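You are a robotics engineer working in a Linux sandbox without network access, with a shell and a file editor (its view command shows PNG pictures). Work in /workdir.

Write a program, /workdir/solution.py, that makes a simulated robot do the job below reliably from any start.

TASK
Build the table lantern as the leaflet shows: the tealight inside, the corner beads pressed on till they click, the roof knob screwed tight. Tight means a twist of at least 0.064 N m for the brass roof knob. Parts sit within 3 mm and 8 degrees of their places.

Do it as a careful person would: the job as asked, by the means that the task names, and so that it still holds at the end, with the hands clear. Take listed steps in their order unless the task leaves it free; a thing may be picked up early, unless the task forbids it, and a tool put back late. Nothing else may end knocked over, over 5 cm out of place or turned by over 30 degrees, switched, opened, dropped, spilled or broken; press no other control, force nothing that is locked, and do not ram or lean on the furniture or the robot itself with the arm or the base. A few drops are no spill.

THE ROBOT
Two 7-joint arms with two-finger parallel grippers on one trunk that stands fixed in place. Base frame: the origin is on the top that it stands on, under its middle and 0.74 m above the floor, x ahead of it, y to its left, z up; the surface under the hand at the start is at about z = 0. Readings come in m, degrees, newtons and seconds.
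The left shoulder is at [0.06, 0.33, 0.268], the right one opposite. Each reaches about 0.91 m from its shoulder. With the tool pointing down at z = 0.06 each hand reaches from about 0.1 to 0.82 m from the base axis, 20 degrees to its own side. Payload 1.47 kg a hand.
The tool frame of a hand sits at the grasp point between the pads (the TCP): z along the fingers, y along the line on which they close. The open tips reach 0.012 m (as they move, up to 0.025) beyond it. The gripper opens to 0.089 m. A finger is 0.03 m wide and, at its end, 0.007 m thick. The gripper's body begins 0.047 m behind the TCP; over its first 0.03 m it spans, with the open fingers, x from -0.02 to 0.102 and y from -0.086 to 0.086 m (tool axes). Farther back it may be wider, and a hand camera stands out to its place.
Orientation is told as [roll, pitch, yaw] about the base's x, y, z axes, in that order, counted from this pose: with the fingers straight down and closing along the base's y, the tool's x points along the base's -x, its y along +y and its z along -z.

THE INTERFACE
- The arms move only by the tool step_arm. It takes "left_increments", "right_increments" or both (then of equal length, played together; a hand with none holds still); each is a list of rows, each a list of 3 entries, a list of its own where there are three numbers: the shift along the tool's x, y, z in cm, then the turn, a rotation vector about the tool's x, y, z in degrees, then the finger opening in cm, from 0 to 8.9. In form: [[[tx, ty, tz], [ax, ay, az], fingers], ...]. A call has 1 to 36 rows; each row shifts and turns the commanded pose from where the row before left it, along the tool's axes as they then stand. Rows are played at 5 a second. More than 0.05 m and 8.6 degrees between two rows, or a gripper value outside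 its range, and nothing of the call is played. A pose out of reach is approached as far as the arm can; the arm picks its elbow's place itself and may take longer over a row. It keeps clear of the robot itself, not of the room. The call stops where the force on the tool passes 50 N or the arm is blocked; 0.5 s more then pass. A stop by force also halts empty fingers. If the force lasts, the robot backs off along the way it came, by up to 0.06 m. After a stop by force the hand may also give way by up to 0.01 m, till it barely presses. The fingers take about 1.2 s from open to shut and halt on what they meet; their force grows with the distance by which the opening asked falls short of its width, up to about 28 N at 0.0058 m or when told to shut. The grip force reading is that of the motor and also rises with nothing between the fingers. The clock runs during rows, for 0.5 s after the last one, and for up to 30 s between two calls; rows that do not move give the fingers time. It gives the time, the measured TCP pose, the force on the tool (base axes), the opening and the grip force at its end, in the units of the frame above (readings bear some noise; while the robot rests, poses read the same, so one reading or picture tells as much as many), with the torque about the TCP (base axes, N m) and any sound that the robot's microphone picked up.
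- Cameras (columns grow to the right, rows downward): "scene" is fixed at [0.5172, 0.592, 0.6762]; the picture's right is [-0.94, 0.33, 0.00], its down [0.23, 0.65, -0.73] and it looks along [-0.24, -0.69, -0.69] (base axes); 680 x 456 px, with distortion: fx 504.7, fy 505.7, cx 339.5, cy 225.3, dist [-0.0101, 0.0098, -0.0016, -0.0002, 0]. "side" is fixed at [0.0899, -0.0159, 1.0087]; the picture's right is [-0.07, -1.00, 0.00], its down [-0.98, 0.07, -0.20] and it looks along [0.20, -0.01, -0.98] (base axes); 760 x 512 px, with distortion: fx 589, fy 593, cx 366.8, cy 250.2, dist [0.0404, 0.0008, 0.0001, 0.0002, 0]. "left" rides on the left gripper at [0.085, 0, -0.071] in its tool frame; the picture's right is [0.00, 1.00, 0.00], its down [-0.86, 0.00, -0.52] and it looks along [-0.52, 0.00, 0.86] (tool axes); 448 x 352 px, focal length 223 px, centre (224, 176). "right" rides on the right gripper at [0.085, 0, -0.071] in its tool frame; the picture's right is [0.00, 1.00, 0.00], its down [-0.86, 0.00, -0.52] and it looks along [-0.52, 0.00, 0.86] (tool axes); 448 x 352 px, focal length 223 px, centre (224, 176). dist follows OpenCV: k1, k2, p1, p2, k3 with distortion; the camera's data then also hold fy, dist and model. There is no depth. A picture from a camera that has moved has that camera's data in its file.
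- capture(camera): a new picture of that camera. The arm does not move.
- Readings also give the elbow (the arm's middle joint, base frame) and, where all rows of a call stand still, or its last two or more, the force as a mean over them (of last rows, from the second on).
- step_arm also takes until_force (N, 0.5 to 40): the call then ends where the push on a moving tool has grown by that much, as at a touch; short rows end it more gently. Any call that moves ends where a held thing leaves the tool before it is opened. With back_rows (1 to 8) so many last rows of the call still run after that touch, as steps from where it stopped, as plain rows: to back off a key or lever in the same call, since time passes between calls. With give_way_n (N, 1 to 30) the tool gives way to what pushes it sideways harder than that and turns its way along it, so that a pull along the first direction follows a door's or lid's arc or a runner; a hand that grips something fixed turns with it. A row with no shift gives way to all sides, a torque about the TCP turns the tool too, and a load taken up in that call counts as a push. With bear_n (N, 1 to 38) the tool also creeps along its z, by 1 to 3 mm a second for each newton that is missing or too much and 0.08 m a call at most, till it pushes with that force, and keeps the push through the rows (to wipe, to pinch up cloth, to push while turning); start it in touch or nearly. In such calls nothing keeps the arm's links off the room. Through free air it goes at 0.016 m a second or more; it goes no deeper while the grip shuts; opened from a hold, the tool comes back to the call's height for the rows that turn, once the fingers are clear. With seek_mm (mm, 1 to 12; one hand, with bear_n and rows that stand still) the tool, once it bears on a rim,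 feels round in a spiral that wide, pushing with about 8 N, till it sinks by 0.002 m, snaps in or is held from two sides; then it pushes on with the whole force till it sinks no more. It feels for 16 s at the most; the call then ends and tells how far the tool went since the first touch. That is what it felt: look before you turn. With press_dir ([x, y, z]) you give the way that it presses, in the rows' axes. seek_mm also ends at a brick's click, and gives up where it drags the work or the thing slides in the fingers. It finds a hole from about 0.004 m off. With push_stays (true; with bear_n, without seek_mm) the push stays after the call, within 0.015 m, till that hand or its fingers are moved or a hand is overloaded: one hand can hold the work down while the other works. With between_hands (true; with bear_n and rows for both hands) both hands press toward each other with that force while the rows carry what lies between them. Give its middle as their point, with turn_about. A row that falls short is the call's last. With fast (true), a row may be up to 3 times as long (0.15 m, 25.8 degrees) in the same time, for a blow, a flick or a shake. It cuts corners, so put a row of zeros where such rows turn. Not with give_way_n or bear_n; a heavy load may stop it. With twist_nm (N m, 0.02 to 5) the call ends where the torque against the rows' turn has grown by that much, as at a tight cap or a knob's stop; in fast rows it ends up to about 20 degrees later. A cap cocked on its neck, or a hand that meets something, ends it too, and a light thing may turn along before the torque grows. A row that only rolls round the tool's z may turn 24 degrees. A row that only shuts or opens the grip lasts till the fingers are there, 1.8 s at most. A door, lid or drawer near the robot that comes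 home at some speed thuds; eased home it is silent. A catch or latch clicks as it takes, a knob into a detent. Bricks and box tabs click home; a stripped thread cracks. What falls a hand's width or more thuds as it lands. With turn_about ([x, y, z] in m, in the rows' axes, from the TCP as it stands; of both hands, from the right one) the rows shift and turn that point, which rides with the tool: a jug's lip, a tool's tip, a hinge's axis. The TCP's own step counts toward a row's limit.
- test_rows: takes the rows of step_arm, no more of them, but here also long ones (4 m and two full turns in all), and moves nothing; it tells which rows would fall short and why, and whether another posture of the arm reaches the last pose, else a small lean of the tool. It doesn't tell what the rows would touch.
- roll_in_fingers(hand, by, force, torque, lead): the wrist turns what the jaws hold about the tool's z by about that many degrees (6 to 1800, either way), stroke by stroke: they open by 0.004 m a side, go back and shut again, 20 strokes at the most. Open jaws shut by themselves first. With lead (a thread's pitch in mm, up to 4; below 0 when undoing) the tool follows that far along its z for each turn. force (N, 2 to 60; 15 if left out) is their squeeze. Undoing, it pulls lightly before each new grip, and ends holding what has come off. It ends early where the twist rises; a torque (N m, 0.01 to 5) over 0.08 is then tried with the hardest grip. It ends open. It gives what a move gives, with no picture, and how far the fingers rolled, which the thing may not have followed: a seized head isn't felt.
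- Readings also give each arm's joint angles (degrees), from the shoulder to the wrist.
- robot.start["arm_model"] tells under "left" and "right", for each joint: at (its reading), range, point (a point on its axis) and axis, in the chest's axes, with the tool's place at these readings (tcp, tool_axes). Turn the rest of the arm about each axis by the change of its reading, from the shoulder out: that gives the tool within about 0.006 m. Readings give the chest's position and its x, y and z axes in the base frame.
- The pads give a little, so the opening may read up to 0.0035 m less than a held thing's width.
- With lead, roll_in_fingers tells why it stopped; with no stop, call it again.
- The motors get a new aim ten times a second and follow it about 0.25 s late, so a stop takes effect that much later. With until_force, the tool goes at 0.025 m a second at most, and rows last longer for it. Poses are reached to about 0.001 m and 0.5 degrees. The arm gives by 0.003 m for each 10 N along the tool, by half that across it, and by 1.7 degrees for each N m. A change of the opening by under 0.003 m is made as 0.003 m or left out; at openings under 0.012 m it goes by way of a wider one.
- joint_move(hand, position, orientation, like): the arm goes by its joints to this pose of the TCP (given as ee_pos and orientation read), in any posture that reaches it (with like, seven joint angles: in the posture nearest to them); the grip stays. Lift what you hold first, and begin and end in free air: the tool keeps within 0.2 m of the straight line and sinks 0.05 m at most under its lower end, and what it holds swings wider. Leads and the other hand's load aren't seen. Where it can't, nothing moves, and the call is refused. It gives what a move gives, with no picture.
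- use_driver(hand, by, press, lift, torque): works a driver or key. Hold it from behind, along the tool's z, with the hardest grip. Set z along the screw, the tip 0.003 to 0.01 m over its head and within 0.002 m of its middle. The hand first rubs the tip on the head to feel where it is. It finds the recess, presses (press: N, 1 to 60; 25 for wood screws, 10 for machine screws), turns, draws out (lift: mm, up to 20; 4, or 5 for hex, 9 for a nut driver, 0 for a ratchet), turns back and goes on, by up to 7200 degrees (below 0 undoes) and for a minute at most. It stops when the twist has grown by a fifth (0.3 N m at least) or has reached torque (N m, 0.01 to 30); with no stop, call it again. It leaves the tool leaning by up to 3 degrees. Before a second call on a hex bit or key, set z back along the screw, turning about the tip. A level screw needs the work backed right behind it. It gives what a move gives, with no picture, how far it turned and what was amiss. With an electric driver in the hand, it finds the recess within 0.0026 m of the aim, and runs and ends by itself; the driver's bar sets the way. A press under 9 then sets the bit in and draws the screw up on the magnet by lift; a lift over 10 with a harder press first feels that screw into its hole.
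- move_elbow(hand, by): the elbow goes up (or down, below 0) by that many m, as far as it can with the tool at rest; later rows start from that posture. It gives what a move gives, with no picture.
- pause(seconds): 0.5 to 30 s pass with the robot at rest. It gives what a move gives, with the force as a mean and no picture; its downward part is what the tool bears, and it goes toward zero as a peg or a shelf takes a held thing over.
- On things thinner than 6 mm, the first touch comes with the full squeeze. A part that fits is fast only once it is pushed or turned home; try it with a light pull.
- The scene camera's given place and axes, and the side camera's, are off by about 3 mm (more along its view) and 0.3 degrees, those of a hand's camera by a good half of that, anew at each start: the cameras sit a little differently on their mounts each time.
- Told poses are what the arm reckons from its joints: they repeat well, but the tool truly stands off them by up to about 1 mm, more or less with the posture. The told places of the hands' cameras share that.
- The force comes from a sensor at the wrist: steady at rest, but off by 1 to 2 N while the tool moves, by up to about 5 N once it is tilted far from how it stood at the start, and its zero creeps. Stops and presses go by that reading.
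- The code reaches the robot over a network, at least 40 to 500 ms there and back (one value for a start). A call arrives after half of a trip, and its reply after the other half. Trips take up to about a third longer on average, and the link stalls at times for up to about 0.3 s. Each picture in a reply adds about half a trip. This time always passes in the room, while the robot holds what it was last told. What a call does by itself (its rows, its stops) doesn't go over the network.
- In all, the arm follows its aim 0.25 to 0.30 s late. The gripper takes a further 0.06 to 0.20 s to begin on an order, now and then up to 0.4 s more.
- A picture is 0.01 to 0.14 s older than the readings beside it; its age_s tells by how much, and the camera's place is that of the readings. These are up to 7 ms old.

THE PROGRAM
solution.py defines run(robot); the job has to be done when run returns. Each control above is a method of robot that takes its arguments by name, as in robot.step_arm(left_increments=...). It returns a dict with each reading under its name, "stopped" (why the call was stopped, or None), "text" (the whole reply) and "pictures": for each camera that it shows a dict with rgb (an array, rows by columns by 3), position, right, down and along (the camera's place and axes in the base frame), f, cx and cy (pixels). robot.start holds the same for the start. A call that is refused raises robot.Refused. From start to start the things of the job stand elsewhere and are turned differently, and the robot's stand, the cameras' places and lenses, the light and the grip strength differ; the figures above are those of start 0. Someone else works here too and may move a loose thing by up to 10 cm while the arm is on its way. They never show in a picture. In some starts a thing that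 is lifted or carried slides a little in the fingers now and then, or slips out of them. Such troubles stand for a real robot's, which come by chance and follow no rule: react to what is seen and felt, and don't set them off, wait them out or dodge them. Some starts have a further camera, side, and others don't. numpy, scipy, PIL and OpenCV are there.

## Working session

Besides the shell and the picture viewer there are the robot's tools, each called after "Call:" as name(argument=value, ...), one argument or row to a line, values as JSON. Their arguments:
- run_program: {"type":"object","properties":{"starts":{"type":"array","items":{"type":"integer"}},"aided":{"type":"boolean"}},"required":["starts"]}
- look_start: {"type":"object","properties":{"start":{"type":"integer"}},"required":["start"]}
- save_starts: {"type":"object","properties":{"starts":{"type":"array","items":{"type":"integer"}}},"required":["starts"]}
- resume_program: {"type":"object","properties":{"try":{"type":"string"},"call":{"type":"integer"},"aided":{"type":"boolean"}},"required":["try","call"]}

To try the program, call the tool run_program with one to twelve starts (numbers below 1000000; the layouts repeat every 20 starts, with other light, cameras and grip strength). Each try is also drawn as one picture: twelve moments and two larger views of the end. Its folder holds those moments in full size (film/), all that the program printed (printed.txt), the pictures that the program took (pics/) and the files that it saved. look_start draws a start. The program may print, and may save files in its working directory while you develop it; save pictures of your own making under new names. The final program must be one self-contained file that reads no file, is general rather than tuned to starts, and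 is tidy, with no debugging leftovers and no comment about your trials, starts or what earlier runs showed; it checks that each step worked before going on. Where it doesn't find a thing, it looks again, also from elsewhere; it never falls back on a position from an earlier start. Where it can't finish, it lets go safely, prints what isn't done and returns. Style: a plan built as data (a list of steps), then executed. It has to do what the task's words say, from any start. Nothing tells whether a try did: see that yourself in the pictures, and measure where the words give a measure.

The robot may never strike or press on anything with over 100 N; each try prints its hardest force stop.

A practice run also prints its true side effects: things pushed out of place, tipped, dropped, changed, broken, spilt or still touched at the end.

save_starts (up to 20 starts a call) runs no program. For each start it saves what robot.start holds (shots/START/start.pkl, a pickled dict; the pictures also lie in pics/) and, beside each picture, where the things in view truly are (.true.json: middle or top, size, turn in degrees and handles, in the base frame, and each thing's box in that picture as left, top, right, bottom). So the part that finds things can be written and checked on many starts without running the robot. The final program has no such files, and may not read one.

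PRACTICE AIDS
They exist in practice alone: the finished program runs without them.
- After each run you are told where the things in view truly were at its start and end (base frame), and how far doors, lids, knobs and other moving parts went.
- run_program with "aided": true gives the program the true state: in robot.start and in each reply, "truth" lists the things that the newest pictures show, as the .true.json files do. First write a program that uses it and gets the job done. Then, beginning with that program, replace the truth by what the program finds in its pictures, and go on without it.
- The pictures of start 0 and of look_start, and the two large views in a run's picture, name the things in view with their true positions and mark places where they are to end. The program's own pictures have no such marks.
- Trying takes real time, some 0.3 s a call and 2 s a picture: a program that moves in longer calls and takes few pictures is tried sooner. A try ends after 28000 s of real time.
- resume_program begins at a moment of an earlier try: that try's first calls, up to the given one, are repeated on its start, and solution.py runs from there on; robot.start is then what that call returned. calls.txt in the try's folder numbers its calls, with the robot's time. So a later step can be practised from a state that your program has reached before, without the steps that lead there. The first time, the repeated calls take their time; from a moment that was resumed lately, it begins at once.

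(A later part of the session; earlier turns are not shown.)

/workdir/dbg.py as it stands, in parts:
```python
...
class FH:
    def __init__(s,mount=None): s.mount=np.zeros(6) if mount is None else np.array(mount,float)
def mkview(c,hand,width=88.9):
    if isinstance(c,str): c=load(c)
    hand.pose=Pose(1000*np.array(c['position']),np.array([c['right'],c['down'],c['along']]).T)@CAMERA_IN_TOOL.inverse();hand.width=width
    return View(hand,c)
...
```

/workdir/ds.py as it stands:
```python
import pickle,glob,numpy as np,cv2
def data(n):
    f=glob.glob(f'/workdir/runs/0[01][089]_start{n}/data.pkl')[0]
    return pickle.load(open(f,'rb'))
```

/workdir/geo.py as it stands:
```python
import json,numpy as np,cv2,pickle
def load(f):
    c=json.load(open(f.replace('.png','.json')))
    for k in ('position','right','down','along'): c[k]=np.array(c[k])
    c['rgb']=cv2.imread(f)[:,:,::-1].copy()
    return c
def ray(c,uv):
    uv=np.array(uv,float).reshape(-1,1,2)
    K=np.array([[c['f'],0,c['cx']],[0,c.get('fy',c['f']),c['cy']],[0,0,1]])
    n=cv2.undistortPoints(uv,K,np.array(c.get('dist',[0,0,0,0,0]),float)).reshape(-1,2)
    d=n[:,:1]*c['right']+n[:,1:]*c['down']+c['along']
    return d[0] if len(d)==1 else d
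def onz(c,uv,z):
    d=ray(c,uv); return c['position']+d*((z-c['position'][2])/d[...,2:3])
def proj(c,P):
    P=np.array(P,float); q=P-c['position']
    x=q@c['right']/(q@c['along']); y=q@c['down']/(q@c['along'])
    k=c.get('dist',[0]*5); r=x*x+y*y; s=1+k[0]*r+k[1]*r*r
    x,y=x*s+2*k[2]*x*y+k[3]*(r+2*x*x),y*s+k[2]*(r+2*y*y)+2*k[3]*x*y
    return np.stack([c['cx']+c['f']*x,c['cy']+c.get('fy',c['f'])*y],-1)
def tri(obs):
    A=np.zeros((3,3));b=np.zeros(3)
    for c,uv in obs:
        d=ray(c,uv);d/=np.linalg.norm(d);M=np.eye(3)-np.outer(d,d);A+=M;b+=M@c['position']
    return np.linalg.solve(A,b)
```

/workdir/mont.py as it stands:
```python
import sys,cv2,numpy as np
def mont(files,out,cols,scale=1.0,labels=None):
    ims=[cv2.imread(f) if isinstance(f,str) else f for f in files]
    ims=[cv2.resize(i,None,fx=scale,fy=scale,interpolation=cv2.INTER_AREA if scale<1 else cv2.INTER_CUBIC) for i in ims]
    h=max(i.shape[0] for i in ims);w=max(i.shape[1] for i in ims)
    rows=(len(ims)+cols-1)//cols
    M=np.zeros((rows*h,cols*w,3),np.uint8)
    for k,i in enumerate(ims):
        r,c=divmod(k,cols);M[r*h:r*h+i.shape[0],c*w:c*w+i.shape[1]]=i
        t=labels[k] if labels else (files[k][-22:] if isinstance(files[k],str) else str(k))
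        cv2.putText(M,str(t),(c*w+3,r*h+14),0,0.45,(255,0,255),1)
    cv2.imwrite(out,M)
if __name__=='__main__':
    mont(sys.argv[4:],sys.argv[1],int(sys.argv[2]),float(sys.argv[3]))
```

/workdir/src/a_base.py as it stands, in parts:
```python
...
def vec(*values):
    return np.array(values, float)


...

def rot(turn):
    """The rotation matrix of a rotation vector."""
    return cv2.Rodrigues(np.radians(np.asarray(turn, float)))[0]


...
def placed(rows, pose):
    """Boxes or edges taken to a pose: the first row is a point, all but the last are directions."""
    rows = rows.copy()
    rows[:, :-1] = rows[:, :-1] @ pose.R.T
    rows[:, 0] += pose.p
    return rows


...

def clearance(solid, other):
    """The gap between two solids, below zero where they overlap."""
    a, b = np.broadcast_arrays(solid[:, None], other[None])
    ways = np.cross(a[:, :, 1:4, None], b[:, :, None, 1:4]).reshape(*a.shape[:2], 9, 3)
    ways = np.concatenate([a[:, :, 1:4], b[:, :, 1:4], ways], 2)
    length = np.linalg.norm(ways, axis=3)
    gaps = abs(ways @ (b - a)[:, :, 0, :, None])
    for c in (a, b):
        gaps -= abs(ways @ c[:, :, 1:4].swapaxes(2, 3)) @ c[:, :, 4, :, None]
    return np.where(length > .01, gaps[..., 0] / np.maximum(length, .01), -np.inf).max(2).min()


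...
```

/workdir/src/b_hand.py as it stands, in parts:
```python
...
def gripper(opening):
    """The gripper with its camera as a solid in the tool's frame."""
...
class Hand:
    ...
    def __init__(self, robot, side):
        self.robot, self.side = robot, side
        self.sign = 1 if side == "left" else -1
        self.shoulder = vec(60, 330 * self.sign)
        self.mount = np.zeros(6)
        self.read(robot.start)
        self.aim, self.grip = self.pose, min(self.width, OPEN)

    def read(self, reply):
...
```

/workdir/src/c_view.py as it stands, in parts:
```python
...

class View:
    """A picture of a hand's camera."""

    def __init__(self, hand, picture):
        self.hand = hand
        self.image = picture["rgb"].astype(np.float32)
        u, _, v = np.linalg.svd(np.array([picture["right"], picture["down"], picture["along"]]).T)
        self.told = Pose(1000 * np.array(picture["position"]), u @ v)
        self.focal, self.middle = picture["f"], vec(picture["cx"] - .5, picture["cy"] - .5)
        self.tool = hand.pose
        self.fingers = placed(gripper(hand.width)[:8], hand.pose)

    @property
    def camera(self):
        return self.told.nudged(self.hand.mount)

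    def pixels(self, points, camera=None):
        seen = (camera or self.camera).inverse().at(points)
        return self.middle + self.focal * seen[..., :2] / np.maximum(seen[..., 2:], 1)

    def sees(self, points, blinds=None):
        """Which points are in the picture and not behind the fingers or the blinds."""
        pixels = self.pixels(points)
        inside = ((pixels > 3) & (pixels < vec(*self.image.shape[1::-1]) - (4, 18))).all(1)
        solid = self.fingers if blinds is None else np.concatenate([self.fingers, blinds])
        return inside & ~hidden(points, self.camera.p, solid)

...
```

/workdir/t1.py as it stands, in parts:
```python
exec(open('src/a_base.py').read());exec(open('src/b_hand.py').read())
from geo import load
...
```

View /workdir/v/a.png

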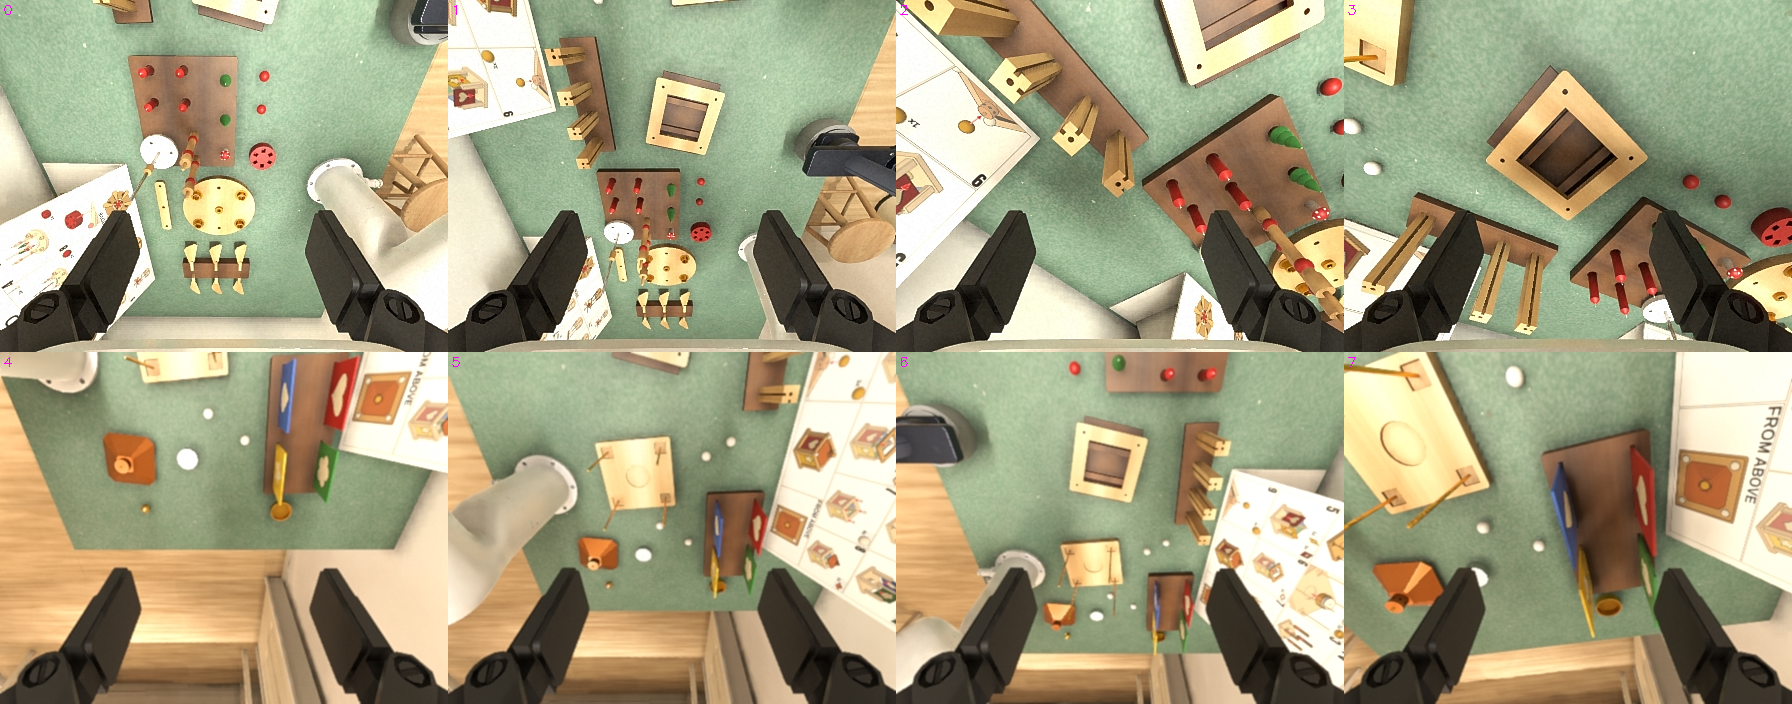

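```bash
cd /workdir; cat > t10.py <<'E'
exec(open('dbg.py').read())
from ds import data
ims=[]
for n in range(20,40):
    o,t=data(n)
    ims.append(o[0][2]['rgb'][:300,:,::-1].copy())
mont(ims,'v/a.png',4,1,[str(n) for n in range(20,40)])
E
python t10.py
```

```text
(no output)
```

View /workdir/v/a.png

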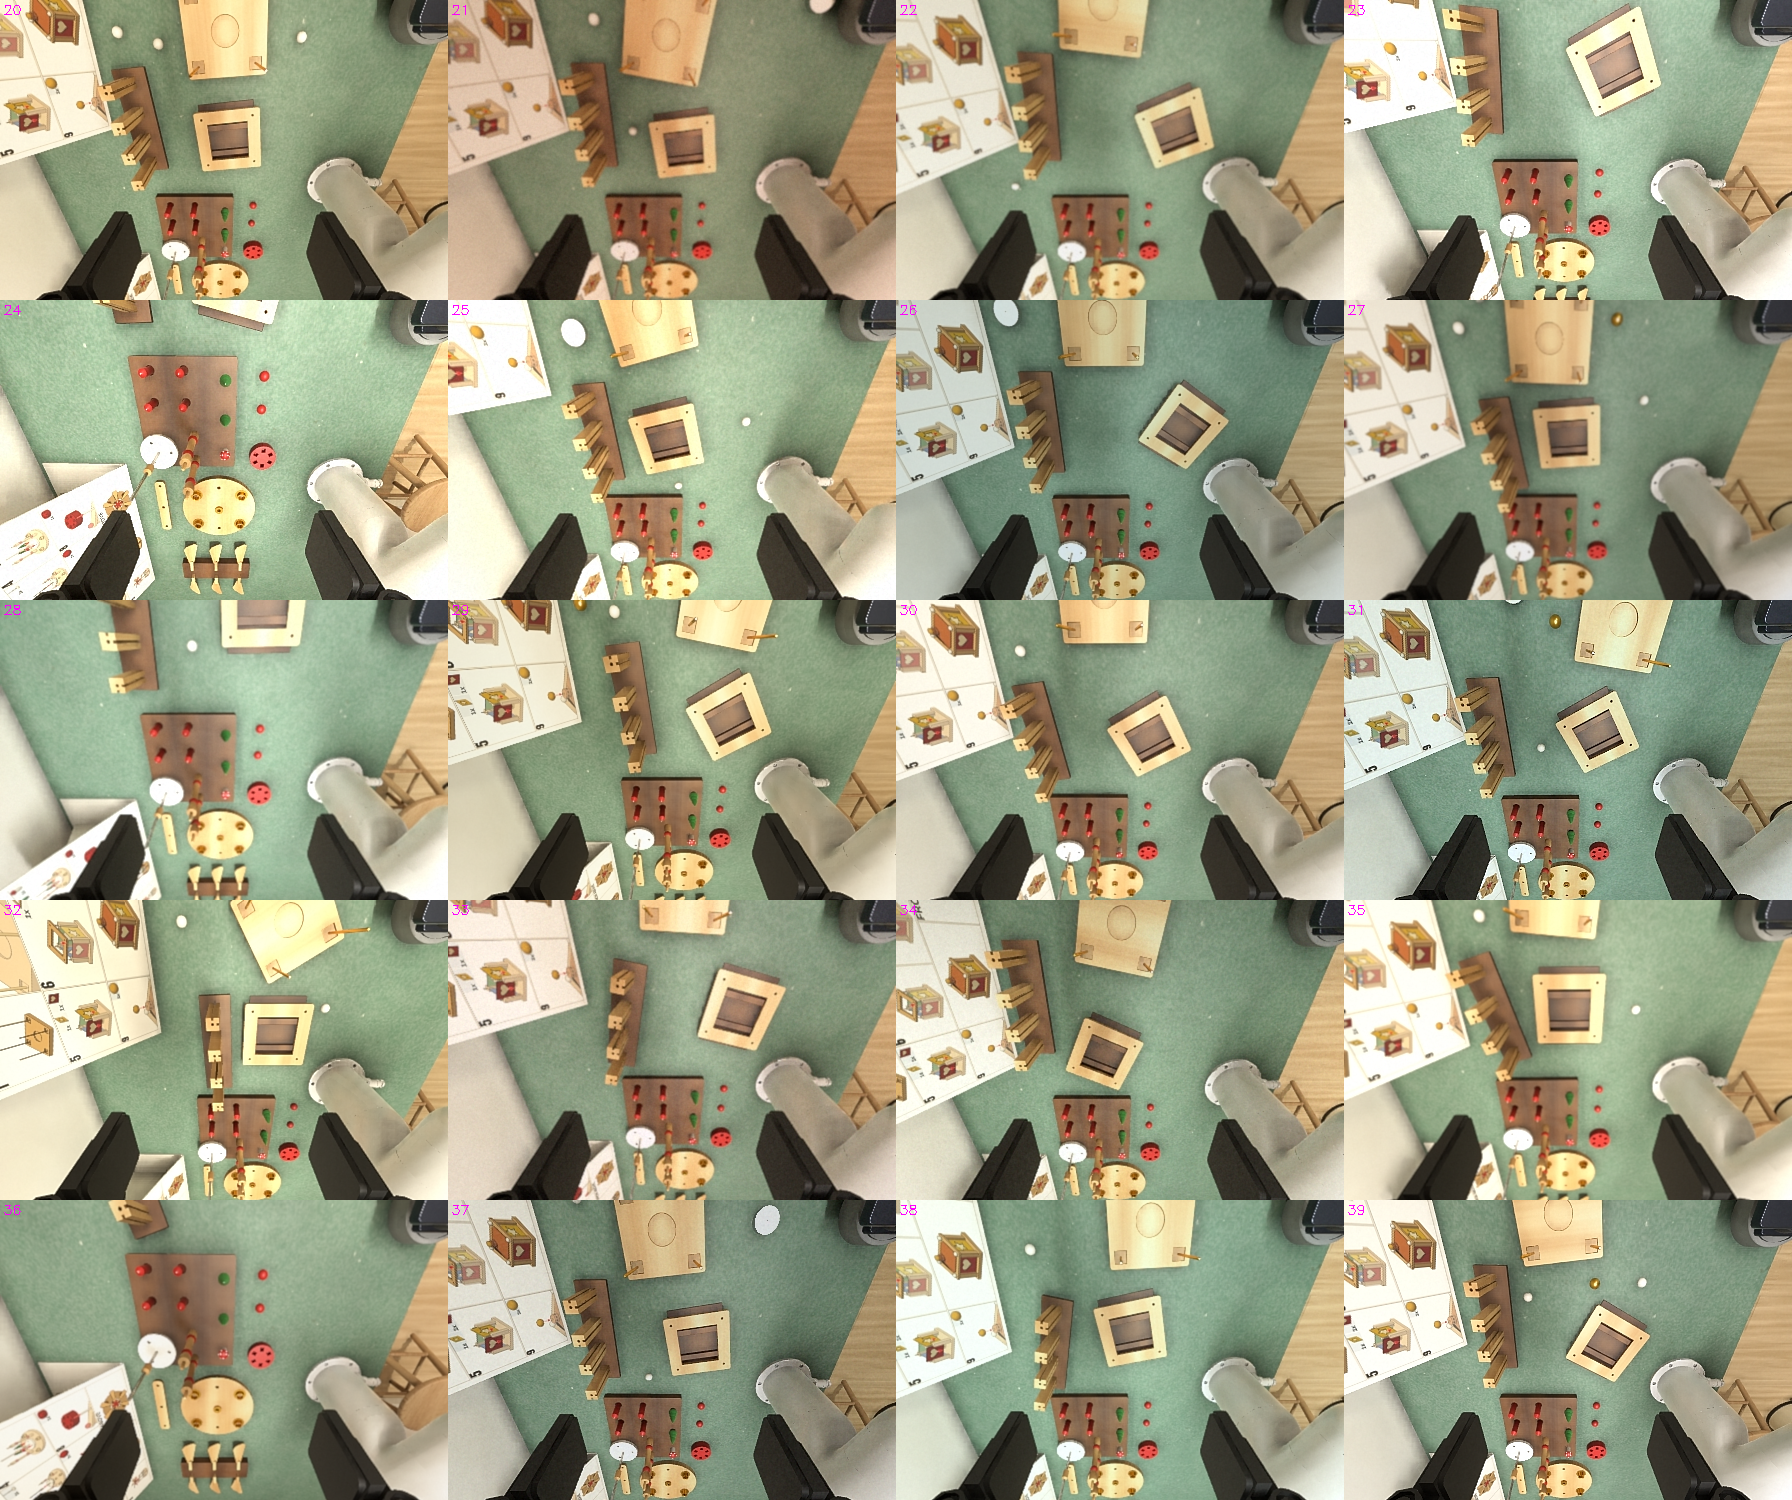

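```bash
cd /workdir; cat > t10.py <<'E'
exec(open('dbg.py').read())
import json
ims=[]
for n in range(20):
    s=pickle.load(open(f'shots/{n}/start.pkl','rb'))
    c=s['pictures']['scene']
    im=c['rgb'][:,:,::-1]
    ims.append(im[30:456,0:300].copy())
mont(ims,'v/a.png',7,1,[str(n) for n in range(20)])
E
python t10.py; ls v | head -50; ls runs
```

```text
a.png
b.png
c.png
d.png
002_start5
003_start0
004_start0
005_start0
006_start0
007_start0
008_start22
008_start36
009_start20
009_start21
009_start23
009_start24
009_start25
009_start26
009_start27
009_start28
009_start29
010_start30
010_start31
010_start32
010_start33
010_start34
010_start35
010_start37
010_start38
010_start39
011_start0
012_start0
013_start0
014_start0
015_start0
016_start0
017_start0
018_start0
019_start0
020_start0
```

View /workdir/v/a.png

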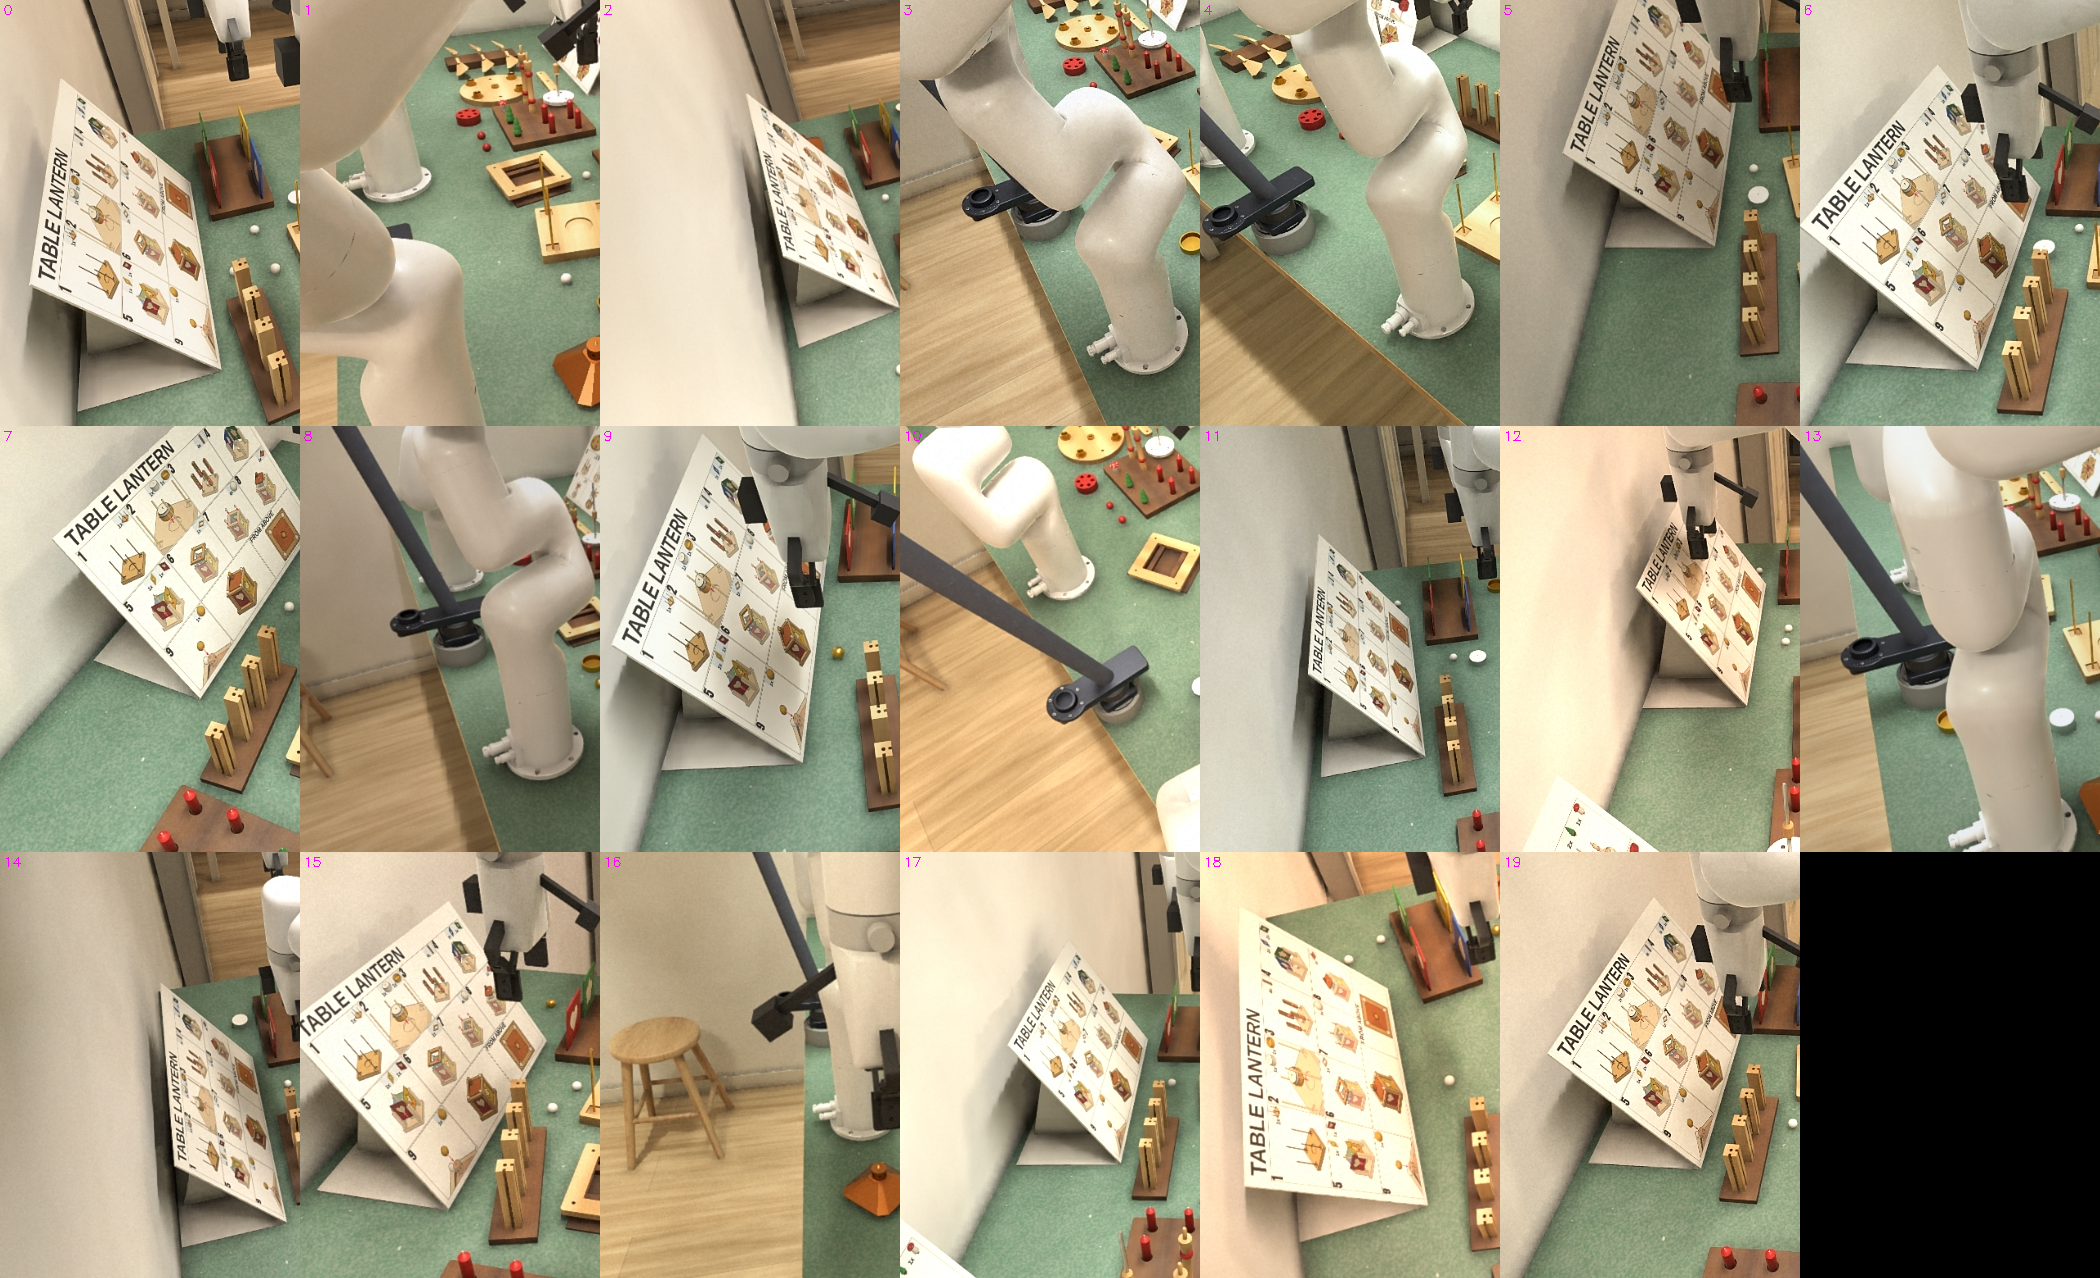

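```bash
cd /workdir; grep -rh -i -E "short|reach" runs/*/printed.txt | cut -c1-420 | sort | uniq | head -12; echo; cat e15.py | head -40; python - <<'E'
import pickle
s=pickle.load(open('/workdir/shots/3/start.pkl','rb'))
print(s.keys()); print([ (j['range']) for j in s['arm_model']['left']['joints']] if 'joints' in s['arm_model']['left'] else s['arm_model']['left'])
E
```

```text
{'stopped': None, 'text': 'every row is in reach', 'every row is in reach': '', 'pictures': {}}

def run(robot):
    R=Hand(robot,'right');R.mount=vec(0.45,0.15,0.08,-0.04,0.04,0.02)
    def st(tag):
        T=R.reply['right_ft_torque'];print(tag,'yaw %.1f z %.1f'%(wrap(R.pose.yaw),R.pose.p[2]),R.force,T,round(R.width,1),brief(R)[:90])
    def yaws():
        R.look();print('   ',[(t['name'][-5:],t['yaw']) for t in _views[-1]['truth'] if t['name'][-4:] in('base','roof')])
    for k in range(3):R.read(robot.pause(seconds=.5));st('zero')
    R.move(grip=0);st('shut');yaws()
    Z=[0,0,0]
    for k in range(12):
        R.read(robot.step_arm(right_increments=[[Z,[0,0,4],0],[Z,Z,0],[Z,Z,0]]));st('turn')
        if k%4==3:yaws()
    for k in range(10):
        R.read(robot.step_arm(right_increments=[[Z,Z,0]]*3+[[Z,[0,0,4],0],[Z,Z,0],[Z,Z,0]],bear_n=10));st('bear')
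        if k%5==4:yaws()
dict_keys(['stopped', 'text', 't', 'left_ee_pos', 'left_orientation', 'left_force', 'left_ft_torque', 'left_width', 'left_grip_force', 'left_joint angles', 'left_elbow', 'right_ee_pos', 'right_orientation', 'right_force', 'right_ft_torque', 'right_width', 'right_grip_force', 'right_joint angles', 'right_elbow', 'chest position', 'chest axes', 'pictures', 'arm_model'])
{'at': [30.7, 11.82, 12.02, 96.25, -2.55, 72.19, -136.79], 'range': [[-175.0, 175.0], [-116.0, 118.0], [-175.0, 175.0], [-3.0, 181.0], [-175.0, 175.0], [-95.0, 178.0], [-175.0, 175.0]], 'point': [[0.06, 0.33, 0.0], [0.06, 0.33, 0.0], [0.1116, 0.2994, 0.2868], [0.1493, 0.2643, 0.2763], [0.4064, 0.0271, 0.2453], [0.4064, 0.0271, 0.2453], [0.4617, -0.025, 0.1483]], 'axis': [[0.0, 0.0, -1.0], [0.5105, 0.8599, 0.0], [-0.1762, 0.1046, -0.9788], [0.6746, 0.7369, -0.0427], [-0.6934, 0.6525, 0.3057], [0.6852, 0.7283, -0.0003], [0.0, 0.0003, 1.0]], 'slides': [False, False, False, False, False, False, False], 'tcp': [0.4617, -0.025, -0.0015], 'tool_axes': [[-1.0, 0.0007, 0.0], [0.0007, 1.0, -0.0003], [0.0, -0.0003, -1.0]]}
```

```bash
cd /workdir; ls runs/004_start0/pics | head -60
```

```text
000_left.json
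000_left.png
000_right.json
000_right.png
000_scene.json
000_scene.png
000_side.json
000_side.png
004_left.json
004_left.png
006_left.json
006_left.png
009_left.json
009_left.png
011_left.json
011_left.png
014_left.json
014_left.png
016_left.json
016_left.png
019_left.json
019_left.png
021_left.json
021_left.png
024_left.json
024_left.png
026_left.json
026_left.png
029_left.json
029_left.png
031_left.json
031_left.png
034_left.json
034_left.png
038_right.json
038_right.png
040_right.json
040_right.png
043_right.json
043_right.png
045_right.json
045_right.png
048_right.json
048_right.png
050_right.json
050_right.png
053_right.json
053_right.png
055_right.json
055_right.png
058_right.json
058_right.png
```

```bash
cd /workdir; python - <<'E'
import re
s=open('src/c_view.py').read()
s=s.replace('''class View:
    """A picture of a hand's camera."""
''','''# Hue, saturation and brightness, once the table's felt has set the white balance.
COLOURS = {"felt": ((72, 150), (.08, .33), (55, 205)),
           "wood": ((28, 70), (.07, .78), (135, 999)),
           "white": ((-60, 300), (0, .21), (170, 999)),
           "copper": ((14, 33), (.5, 1), (70, 999)),
           "brass": ((30, 56), (.45, 1), (60, 999)),
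           "red": ((-20, 14), (.55, 1), (50, 999)),
           "yellow": ((37, 62), (.44, 1), (90, 999)),
           "green": ((72, 150), (.35, 1), (45, 200)),
           "blue": ((200, 250), (.25, 1), (45, 999))}
FELT = vec(129, 150, 123)


class View:
    """A picture of a hand's camera."""
''')
s=s.replace('''        self.fingers = placed(gripper(hand.width)[:8], hand.pose)
''','''        self.fingers = placed(gripper(hand.width)[:8], hand.pose)
        red, green, blue = self.image.transpose(2, 0, 1)
        felt = (green > 1.08 * red) & (green < 1.7 * red) & (green > 1.02 * blue) & (green > 50)
        if felt.mean() > .03:
            hand.balance = FELT / np.median(self.image[felt], 0)
        hsv = cv2.cvtColor((self.image * hand.balance).astype(np.float32), cv2.COLOR_RGB2HSV)
        hsv[..., 0] = (hsv[..., 0] + 60) % 360 - 60
        self.colours = np.zeros(np.add(hsv.shape[:2], 2), np.int16)
        for bit, ranges in enumerate(COLOURS.values()):
            low, high = np.transpose(ranges)
            self.colours[1:-1, 1:-1] |= ((hsv >= low) & (hsv <= high)).all(2) << bit
        self.colours[1:-1, 1:-1] |= 1 << len(COLOURS)
        self.colours[-18:] = 0
        for block in self.fingers:
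            cv2.fillConvexPoly(self.colours, cv2.convexHull(np.int32(self.pixels(corners(block)) + 1.5)), 0)
''')
s=s.replace('''    def sees(self''','''    def shows(self, points, *colours):
        """Which points the picture shows in one of the colours, and which it shows at all."""
        column, row = np.moveaxis(np.clip(self.pixels(points) + 1.5, 0, np.subtract(self.colours.shape[::-1], 1)), -1, 0)
        bits = self.colours[row.astype(int), column.astype(int)]
        return bits & sum(1 << list(COLOURS).index(name) for name in colours) > 0, bits > 0

    def sees(self''')
open('src/c_view.py','w').write(s)
s=open('src/a_base.py').read()
s=s.replace('''def clearance(solid, other):
    """The gap between two solids, below zero where they overlap."""''','''def corners(block):
    return block[0] + (lattice((-1, 1), (-1, 1), (-1, 1)) * block[4]) @ block[1:4]


def gaps(solid, other):
    """The gap between a solid and each box of another, below zero where they overlap."""''')
s=s.replace('''    gaps = abs(ways @ (b - a)[:, :, 0, :, None])
    for c in (a, b):
        gaps -= abs(ways @ c[:, :, 1:4].swapaxes(2, 3)) @ c[:, :, 4, :, None]
    return np.where(length > .01, gaps[..., 0] / np.maximum(length, .01), -np.inf).max(2).min()''','''    apart = abs(ways @ (b - a)[:, :, 0, :, None])
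    for c in (a, b):
        apart -= abs(ways @ c[:, :, 1:4].swapaxes(2, 3)) @ c[:, :, 4, :, None]
    return np.where(length > .01, apart[..., 0] / np.maximum(length, .01), -np.inf).max(2).min(0)''')
s=s.replace('''def rot(turn):''','''def lattice(xs, ys, zs):
    return np.stack(np.meshgrid(xs, ys, zs), -1).reshape(-1, 3).astype(float)


def rot(turn):''')
open('src/a_base.py','w').write(s)
s=open('src/b_hand.py').read()
s=s.replace("self.mount = np.zeros(6)\n","self.mount, self.balance = np.zeros(6), np.ones(3)\n")
open('src/b_hand.py','w').write(s)
s=open('dbg.py').read()
s=s.replace("s.mount=np.zeros(6) if mount is None else np.array(mount,float)","s.mount=np.zeros(6) if mount is None else np.array(mount,float);s.balance=np.ones(3)")
open('dbg.py','w').write(s)
E
cat > t11.py <<'E'
exec(open('dbg.py').read())
from ds import data
import sys
pal={'felt':(60,120,60),'wood':(130,200,240),'white':(255,255,255),'brass':(0,200,200),'copper':(30,100,220),'red':(0,0,255),'green':(0,255,0),'blue':(255,0,0)}
ims=[]
for n in map(int,sys.argv[1:]):
    o,t=data(n)
    for k,(tag,side,c) in enumerate([x for x in o if x[0]=='survey']):
        if k not in(1,2,3,4):continue
        v=mkview(c,FH());im=np.zeros(v.colours.shape+(3,),np.uint8);im[v.colours>0]=(70,70,70)
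        for name,col in pal.items(): im[v.colours>>list(COLOURS).index(name)&1>0]=col
        ims.append(im)
mont(ims,'v/a.png',4,1)
E
python t11.py 21 26 27 33
```

```text
(no output)
```

View /workdir/v/a.png

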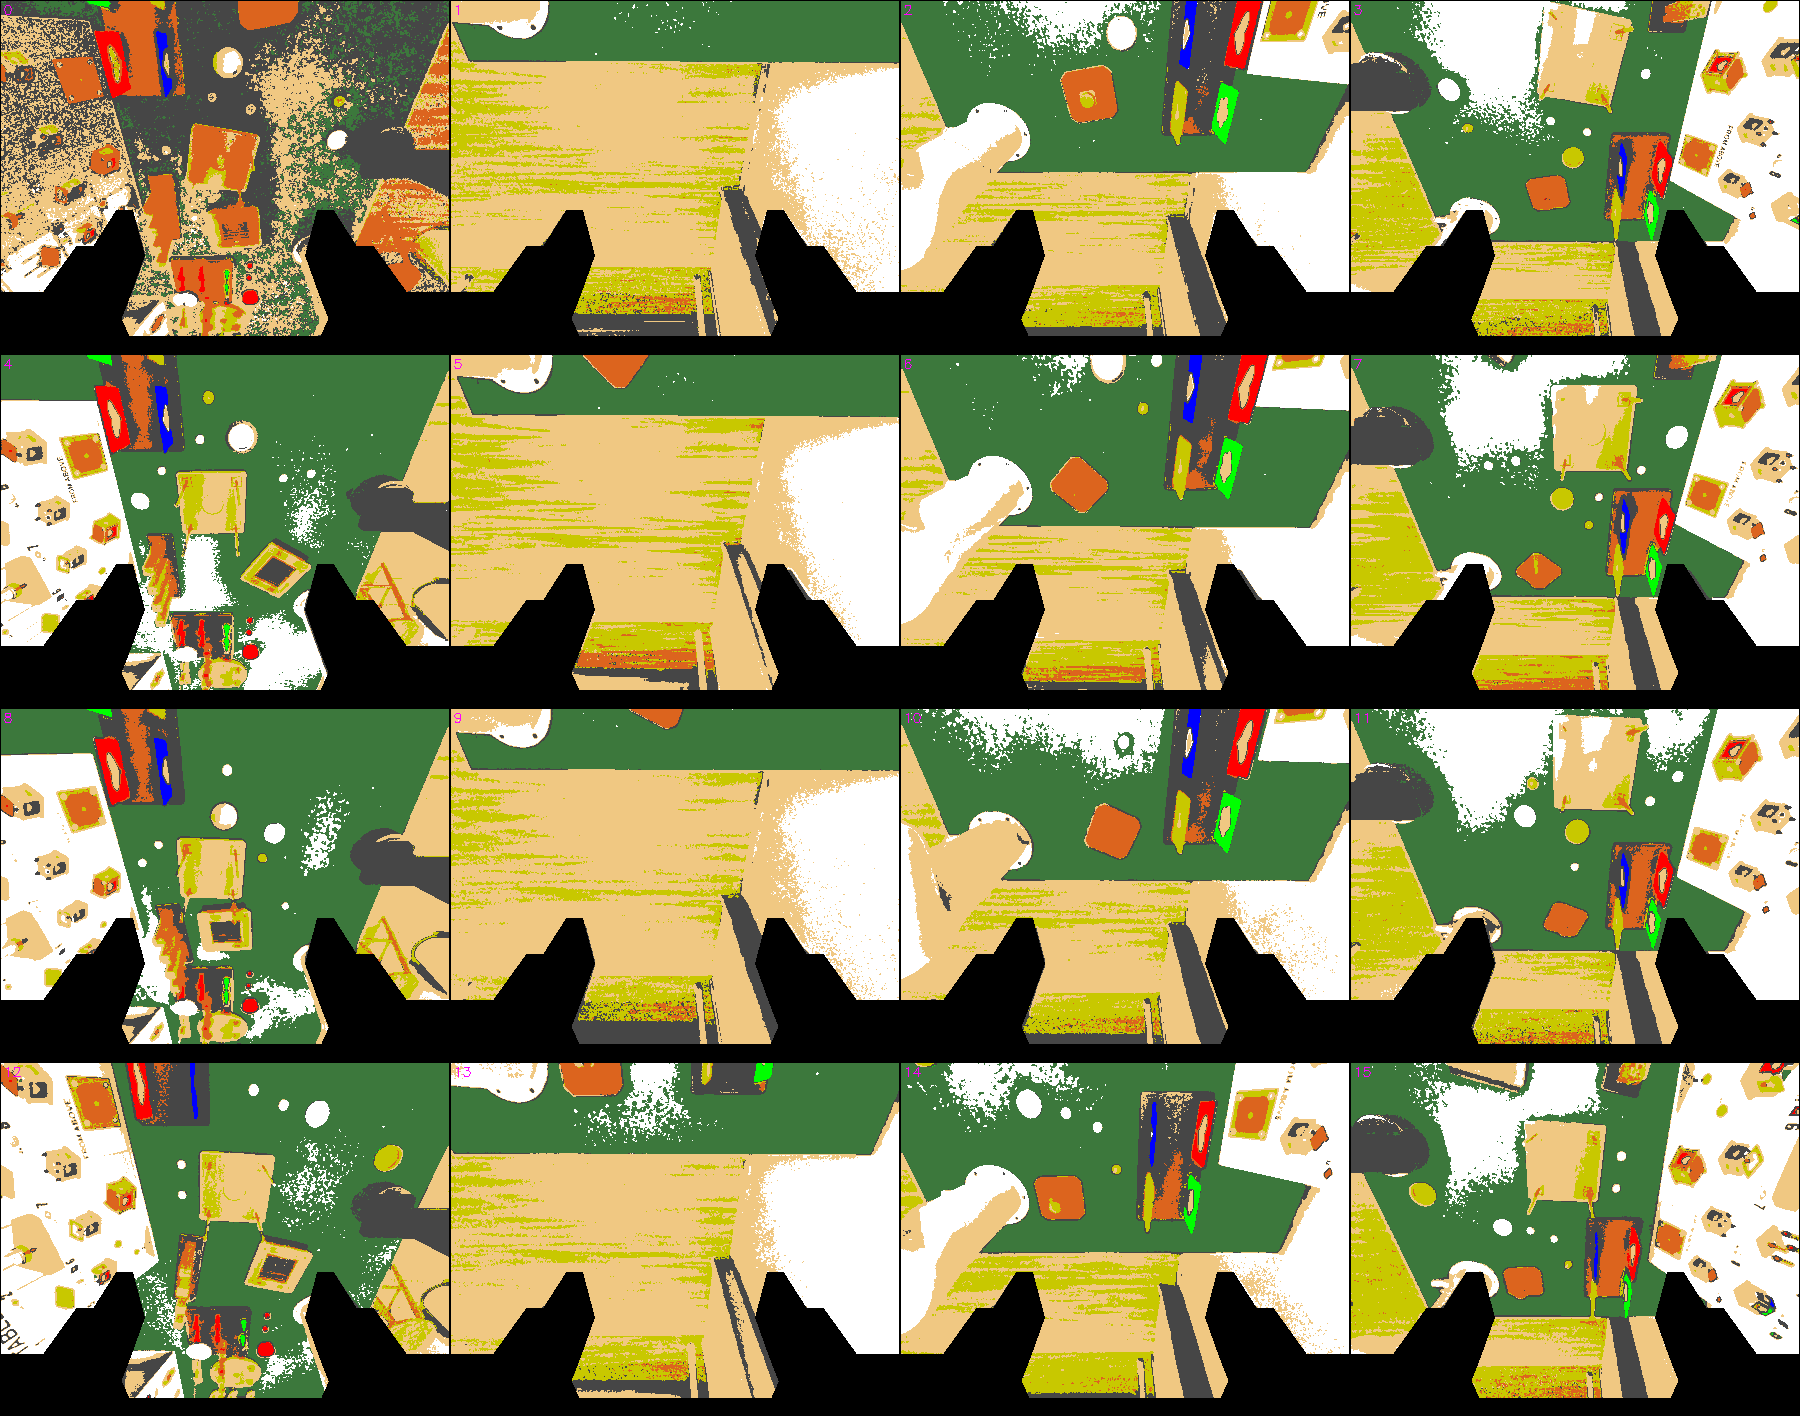

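```bash
cd /workdir; cat > t12.py <<'E'
exec(open('dbg.py').read())
from ds import data
P=lattice(np.arange(60,520,10),np.arange(-560,340,10),0)
for n in range(20,40):
    o,t=data(n);s=f'{n} '
    for tag,side,c in o:
        v=mkview(c,FH());u=v.pixels(P[v.shows(P)[1]]).round().astype(int)
        if len(u)<50: s+=f'{side[0]} - | ';continue
        col=v.image[u[:,1],u[:,0]]+1;ra=col[:,1]/col[:,0];m=np.median(col[ra>np.percentile(ra,50)],0)
        s+=f'{side[0]} {m[0]/m[1]:.2f} {m[2]/m[1]:.2f} {m[1]:.0f}| '
    print(s)
E
python t12.py
```

```text
20 l 0.88 0.77 155| l 0.89 0.77 146| l 0.90 0.79 173| l 0.88 0.78 166| r 0.89 0.78 160| r 0.88 0.80 170| r 0.87 0.79 149| r 0.87 0.82 160| r 0.87 0.80 142| 
21 l 0.96 0.78 129| l 0.96 0.76 136| l 0.97 0.78 147| l 0.96 0.78 140| r 0.84 0.82 162| r 0.83 0.85 187| r 0.81 0.83 144| r 0.80 0.84 153| r 0.80 0.84 140| 
22 l 0.87 0.81 145| l 0.86 0.80 130| l 0.86 0.82 148| r 0.93 0.78 166| r 0.92 0.79 159| r 0.90 0.77 142| r 0.89 0.78 136| r 0.90 0.78 154| r 0.98 0.75 133| 
23 l 0.86 0.85 183| l 0.85 0.84 186| l 0.86 0.85 197| l 0.85 0.84 186| r 0.90 0.80 177| r 0.90 0.81 159| r 0.88 0.79 143| r 0.88 0.80 139| r 0.89 0.81 164| 
24 l 0.87 0.82 200| l 0.86 0.80 170| l 0.89 0.81 183| l 0.86 0.81 173| r 0.91 0.80 173| r 0.90 0.79 161| r 0.90 0.79 166| r 0.91 0.77 151| 
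25 l 0.88 0.81 186| l 0.88 0.80 160| l 0.89 0.82 185| l 0.88 0.81 176| r 0.88 0.81 180| r 0.84 0.84 174| r 0.83 0.83 143| r 0.82 0.82 153| r 0.84 0.84 178| 
26 l 0.80 0.86 134| l 0.80 0.85 133| l 0.80 0.86 160| r 0.92 0.79 124| r 0.90 0.81 147| r 0.89 0.80 131| r 0.87 0.80 132| r 0.88 0.80 136| 
27 l 0.86 0.83 140| l 0.86 0.82 138| l 0.87 0.83 137| l 0.86 0.83 142| r 0.91 0.85 164| r 0.88 0.88 165| r 0.87 0.87 143| r 0.86 0.87 135| r 0.87 0.87 132| r 0.88 0.88 148| 
28 l 0.85 0.85 190| l 0.84 0.83 167| l 0.85 0.85 165| l 0.84 0.83 178| r 0.87 0.83 192| r 0.86 0.83 166| r 0.85 0.81 156| r 0.84 0.82 152| r 0.85 0.82 170| 
29 l 0.87 0.79 154| l 0.87 0.78 144| l 0.87 0.78 141| r 0.91 0.78 154| r 0.91 0.80 159| r 0.89 0.78 129| r 0.89 0.78 141| r 0.89 0.77 131| 
30 l 0.86 0.83 152| l 0.85 0.82 153| l 0.86 0.84 166| r 0.84 0.83 155| r 0.83 0.86 161| r 0.81 0.85 145| r 0.80 0.85 131| r 0.82 0.84 153| 
31 l 0.80 0.85 147| l 0.79 0.85 134| l 0.80 0.87 156| l 0.79 0.86 135| r 0.87 0.83 156| r 0.85 0.84 164| r 0.84 0.83 140| r 0.84 0.85 178| r 0.83 0.82 131| 
32 l 0.86 0.78 166| l 0.86 0.78 166| l 0.86 0.78 167| r 0.89 0.79 151| r 0.87 0.81 152| r 0.86 0.80 145| r 0.86 0.80 146| r 0.85 0.81 165| 
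33 l 0.89 0.83 151| l 0.89 0.82 140| l 0.88 0.83 151| r 0.87 0.79 144| r 0.88 0.80 152| r 0.84 0.79 109| r 0.85 0.81 129| r 0.86 0.81 124| 
34 l 0.84 0.83 148| l 0.84 0.81 132| l 0.85 0.82 160| l 0.84 0.82 148| r 0.87 0.82 168| r 0.85 0.84 172| r 0.84 0.82 164| r 0.82 0.83 153| r 0.83 0.83 167| 
35 l 0.87 0.80 173| l 0.87 0.79 154| l 0.87 0.80 168| l 0.87 0.79 163| r 0.90 0.78 143| r 0.90 0.80 175| r 0.88 0.78 138| r 0.89 0.79 140| r 0.88 0.78 130| 
36 l 0.87 0.82 165| l 0.88 0.82 164| l 0.88 0.83 176| l 0.87 0.82 175| r 0.90 0.81 153| r 0.89 0.79 148| r 0.89 0.81 175| r 0.88 0.78 141| r 0.90 0.79 155| 
37 l 0.84 0.85 130| l 0.83 0.83 130| l 0.85 0.86 165| l 0.83 0.85 150| r 0.91 0.81 160| r 0.89 0.84 174| r 0.86 0.82 130| r 0.86 0.83 138| r 0.86 0.82 153| 
38 l 0.81 0.84 161| l 0.81 0.83 144| l 0.82 0.85 153| l 0.81 0.84 180| r 0.93 0.80 177| r 0.91 0.82 182| r 0.89 0.80 138| r 0.88 0.82 157| r 0.89 0.81 175| 
39 l 0.84 0.84 153| l 0.85 0.83 145| l 0.85 0.85 162| r 0.87 0.82 150| r 0.85 0.84 149| r 0.83 0.83 125| r 0.83 0.85 142| r 0.83 0.82 131| 
```

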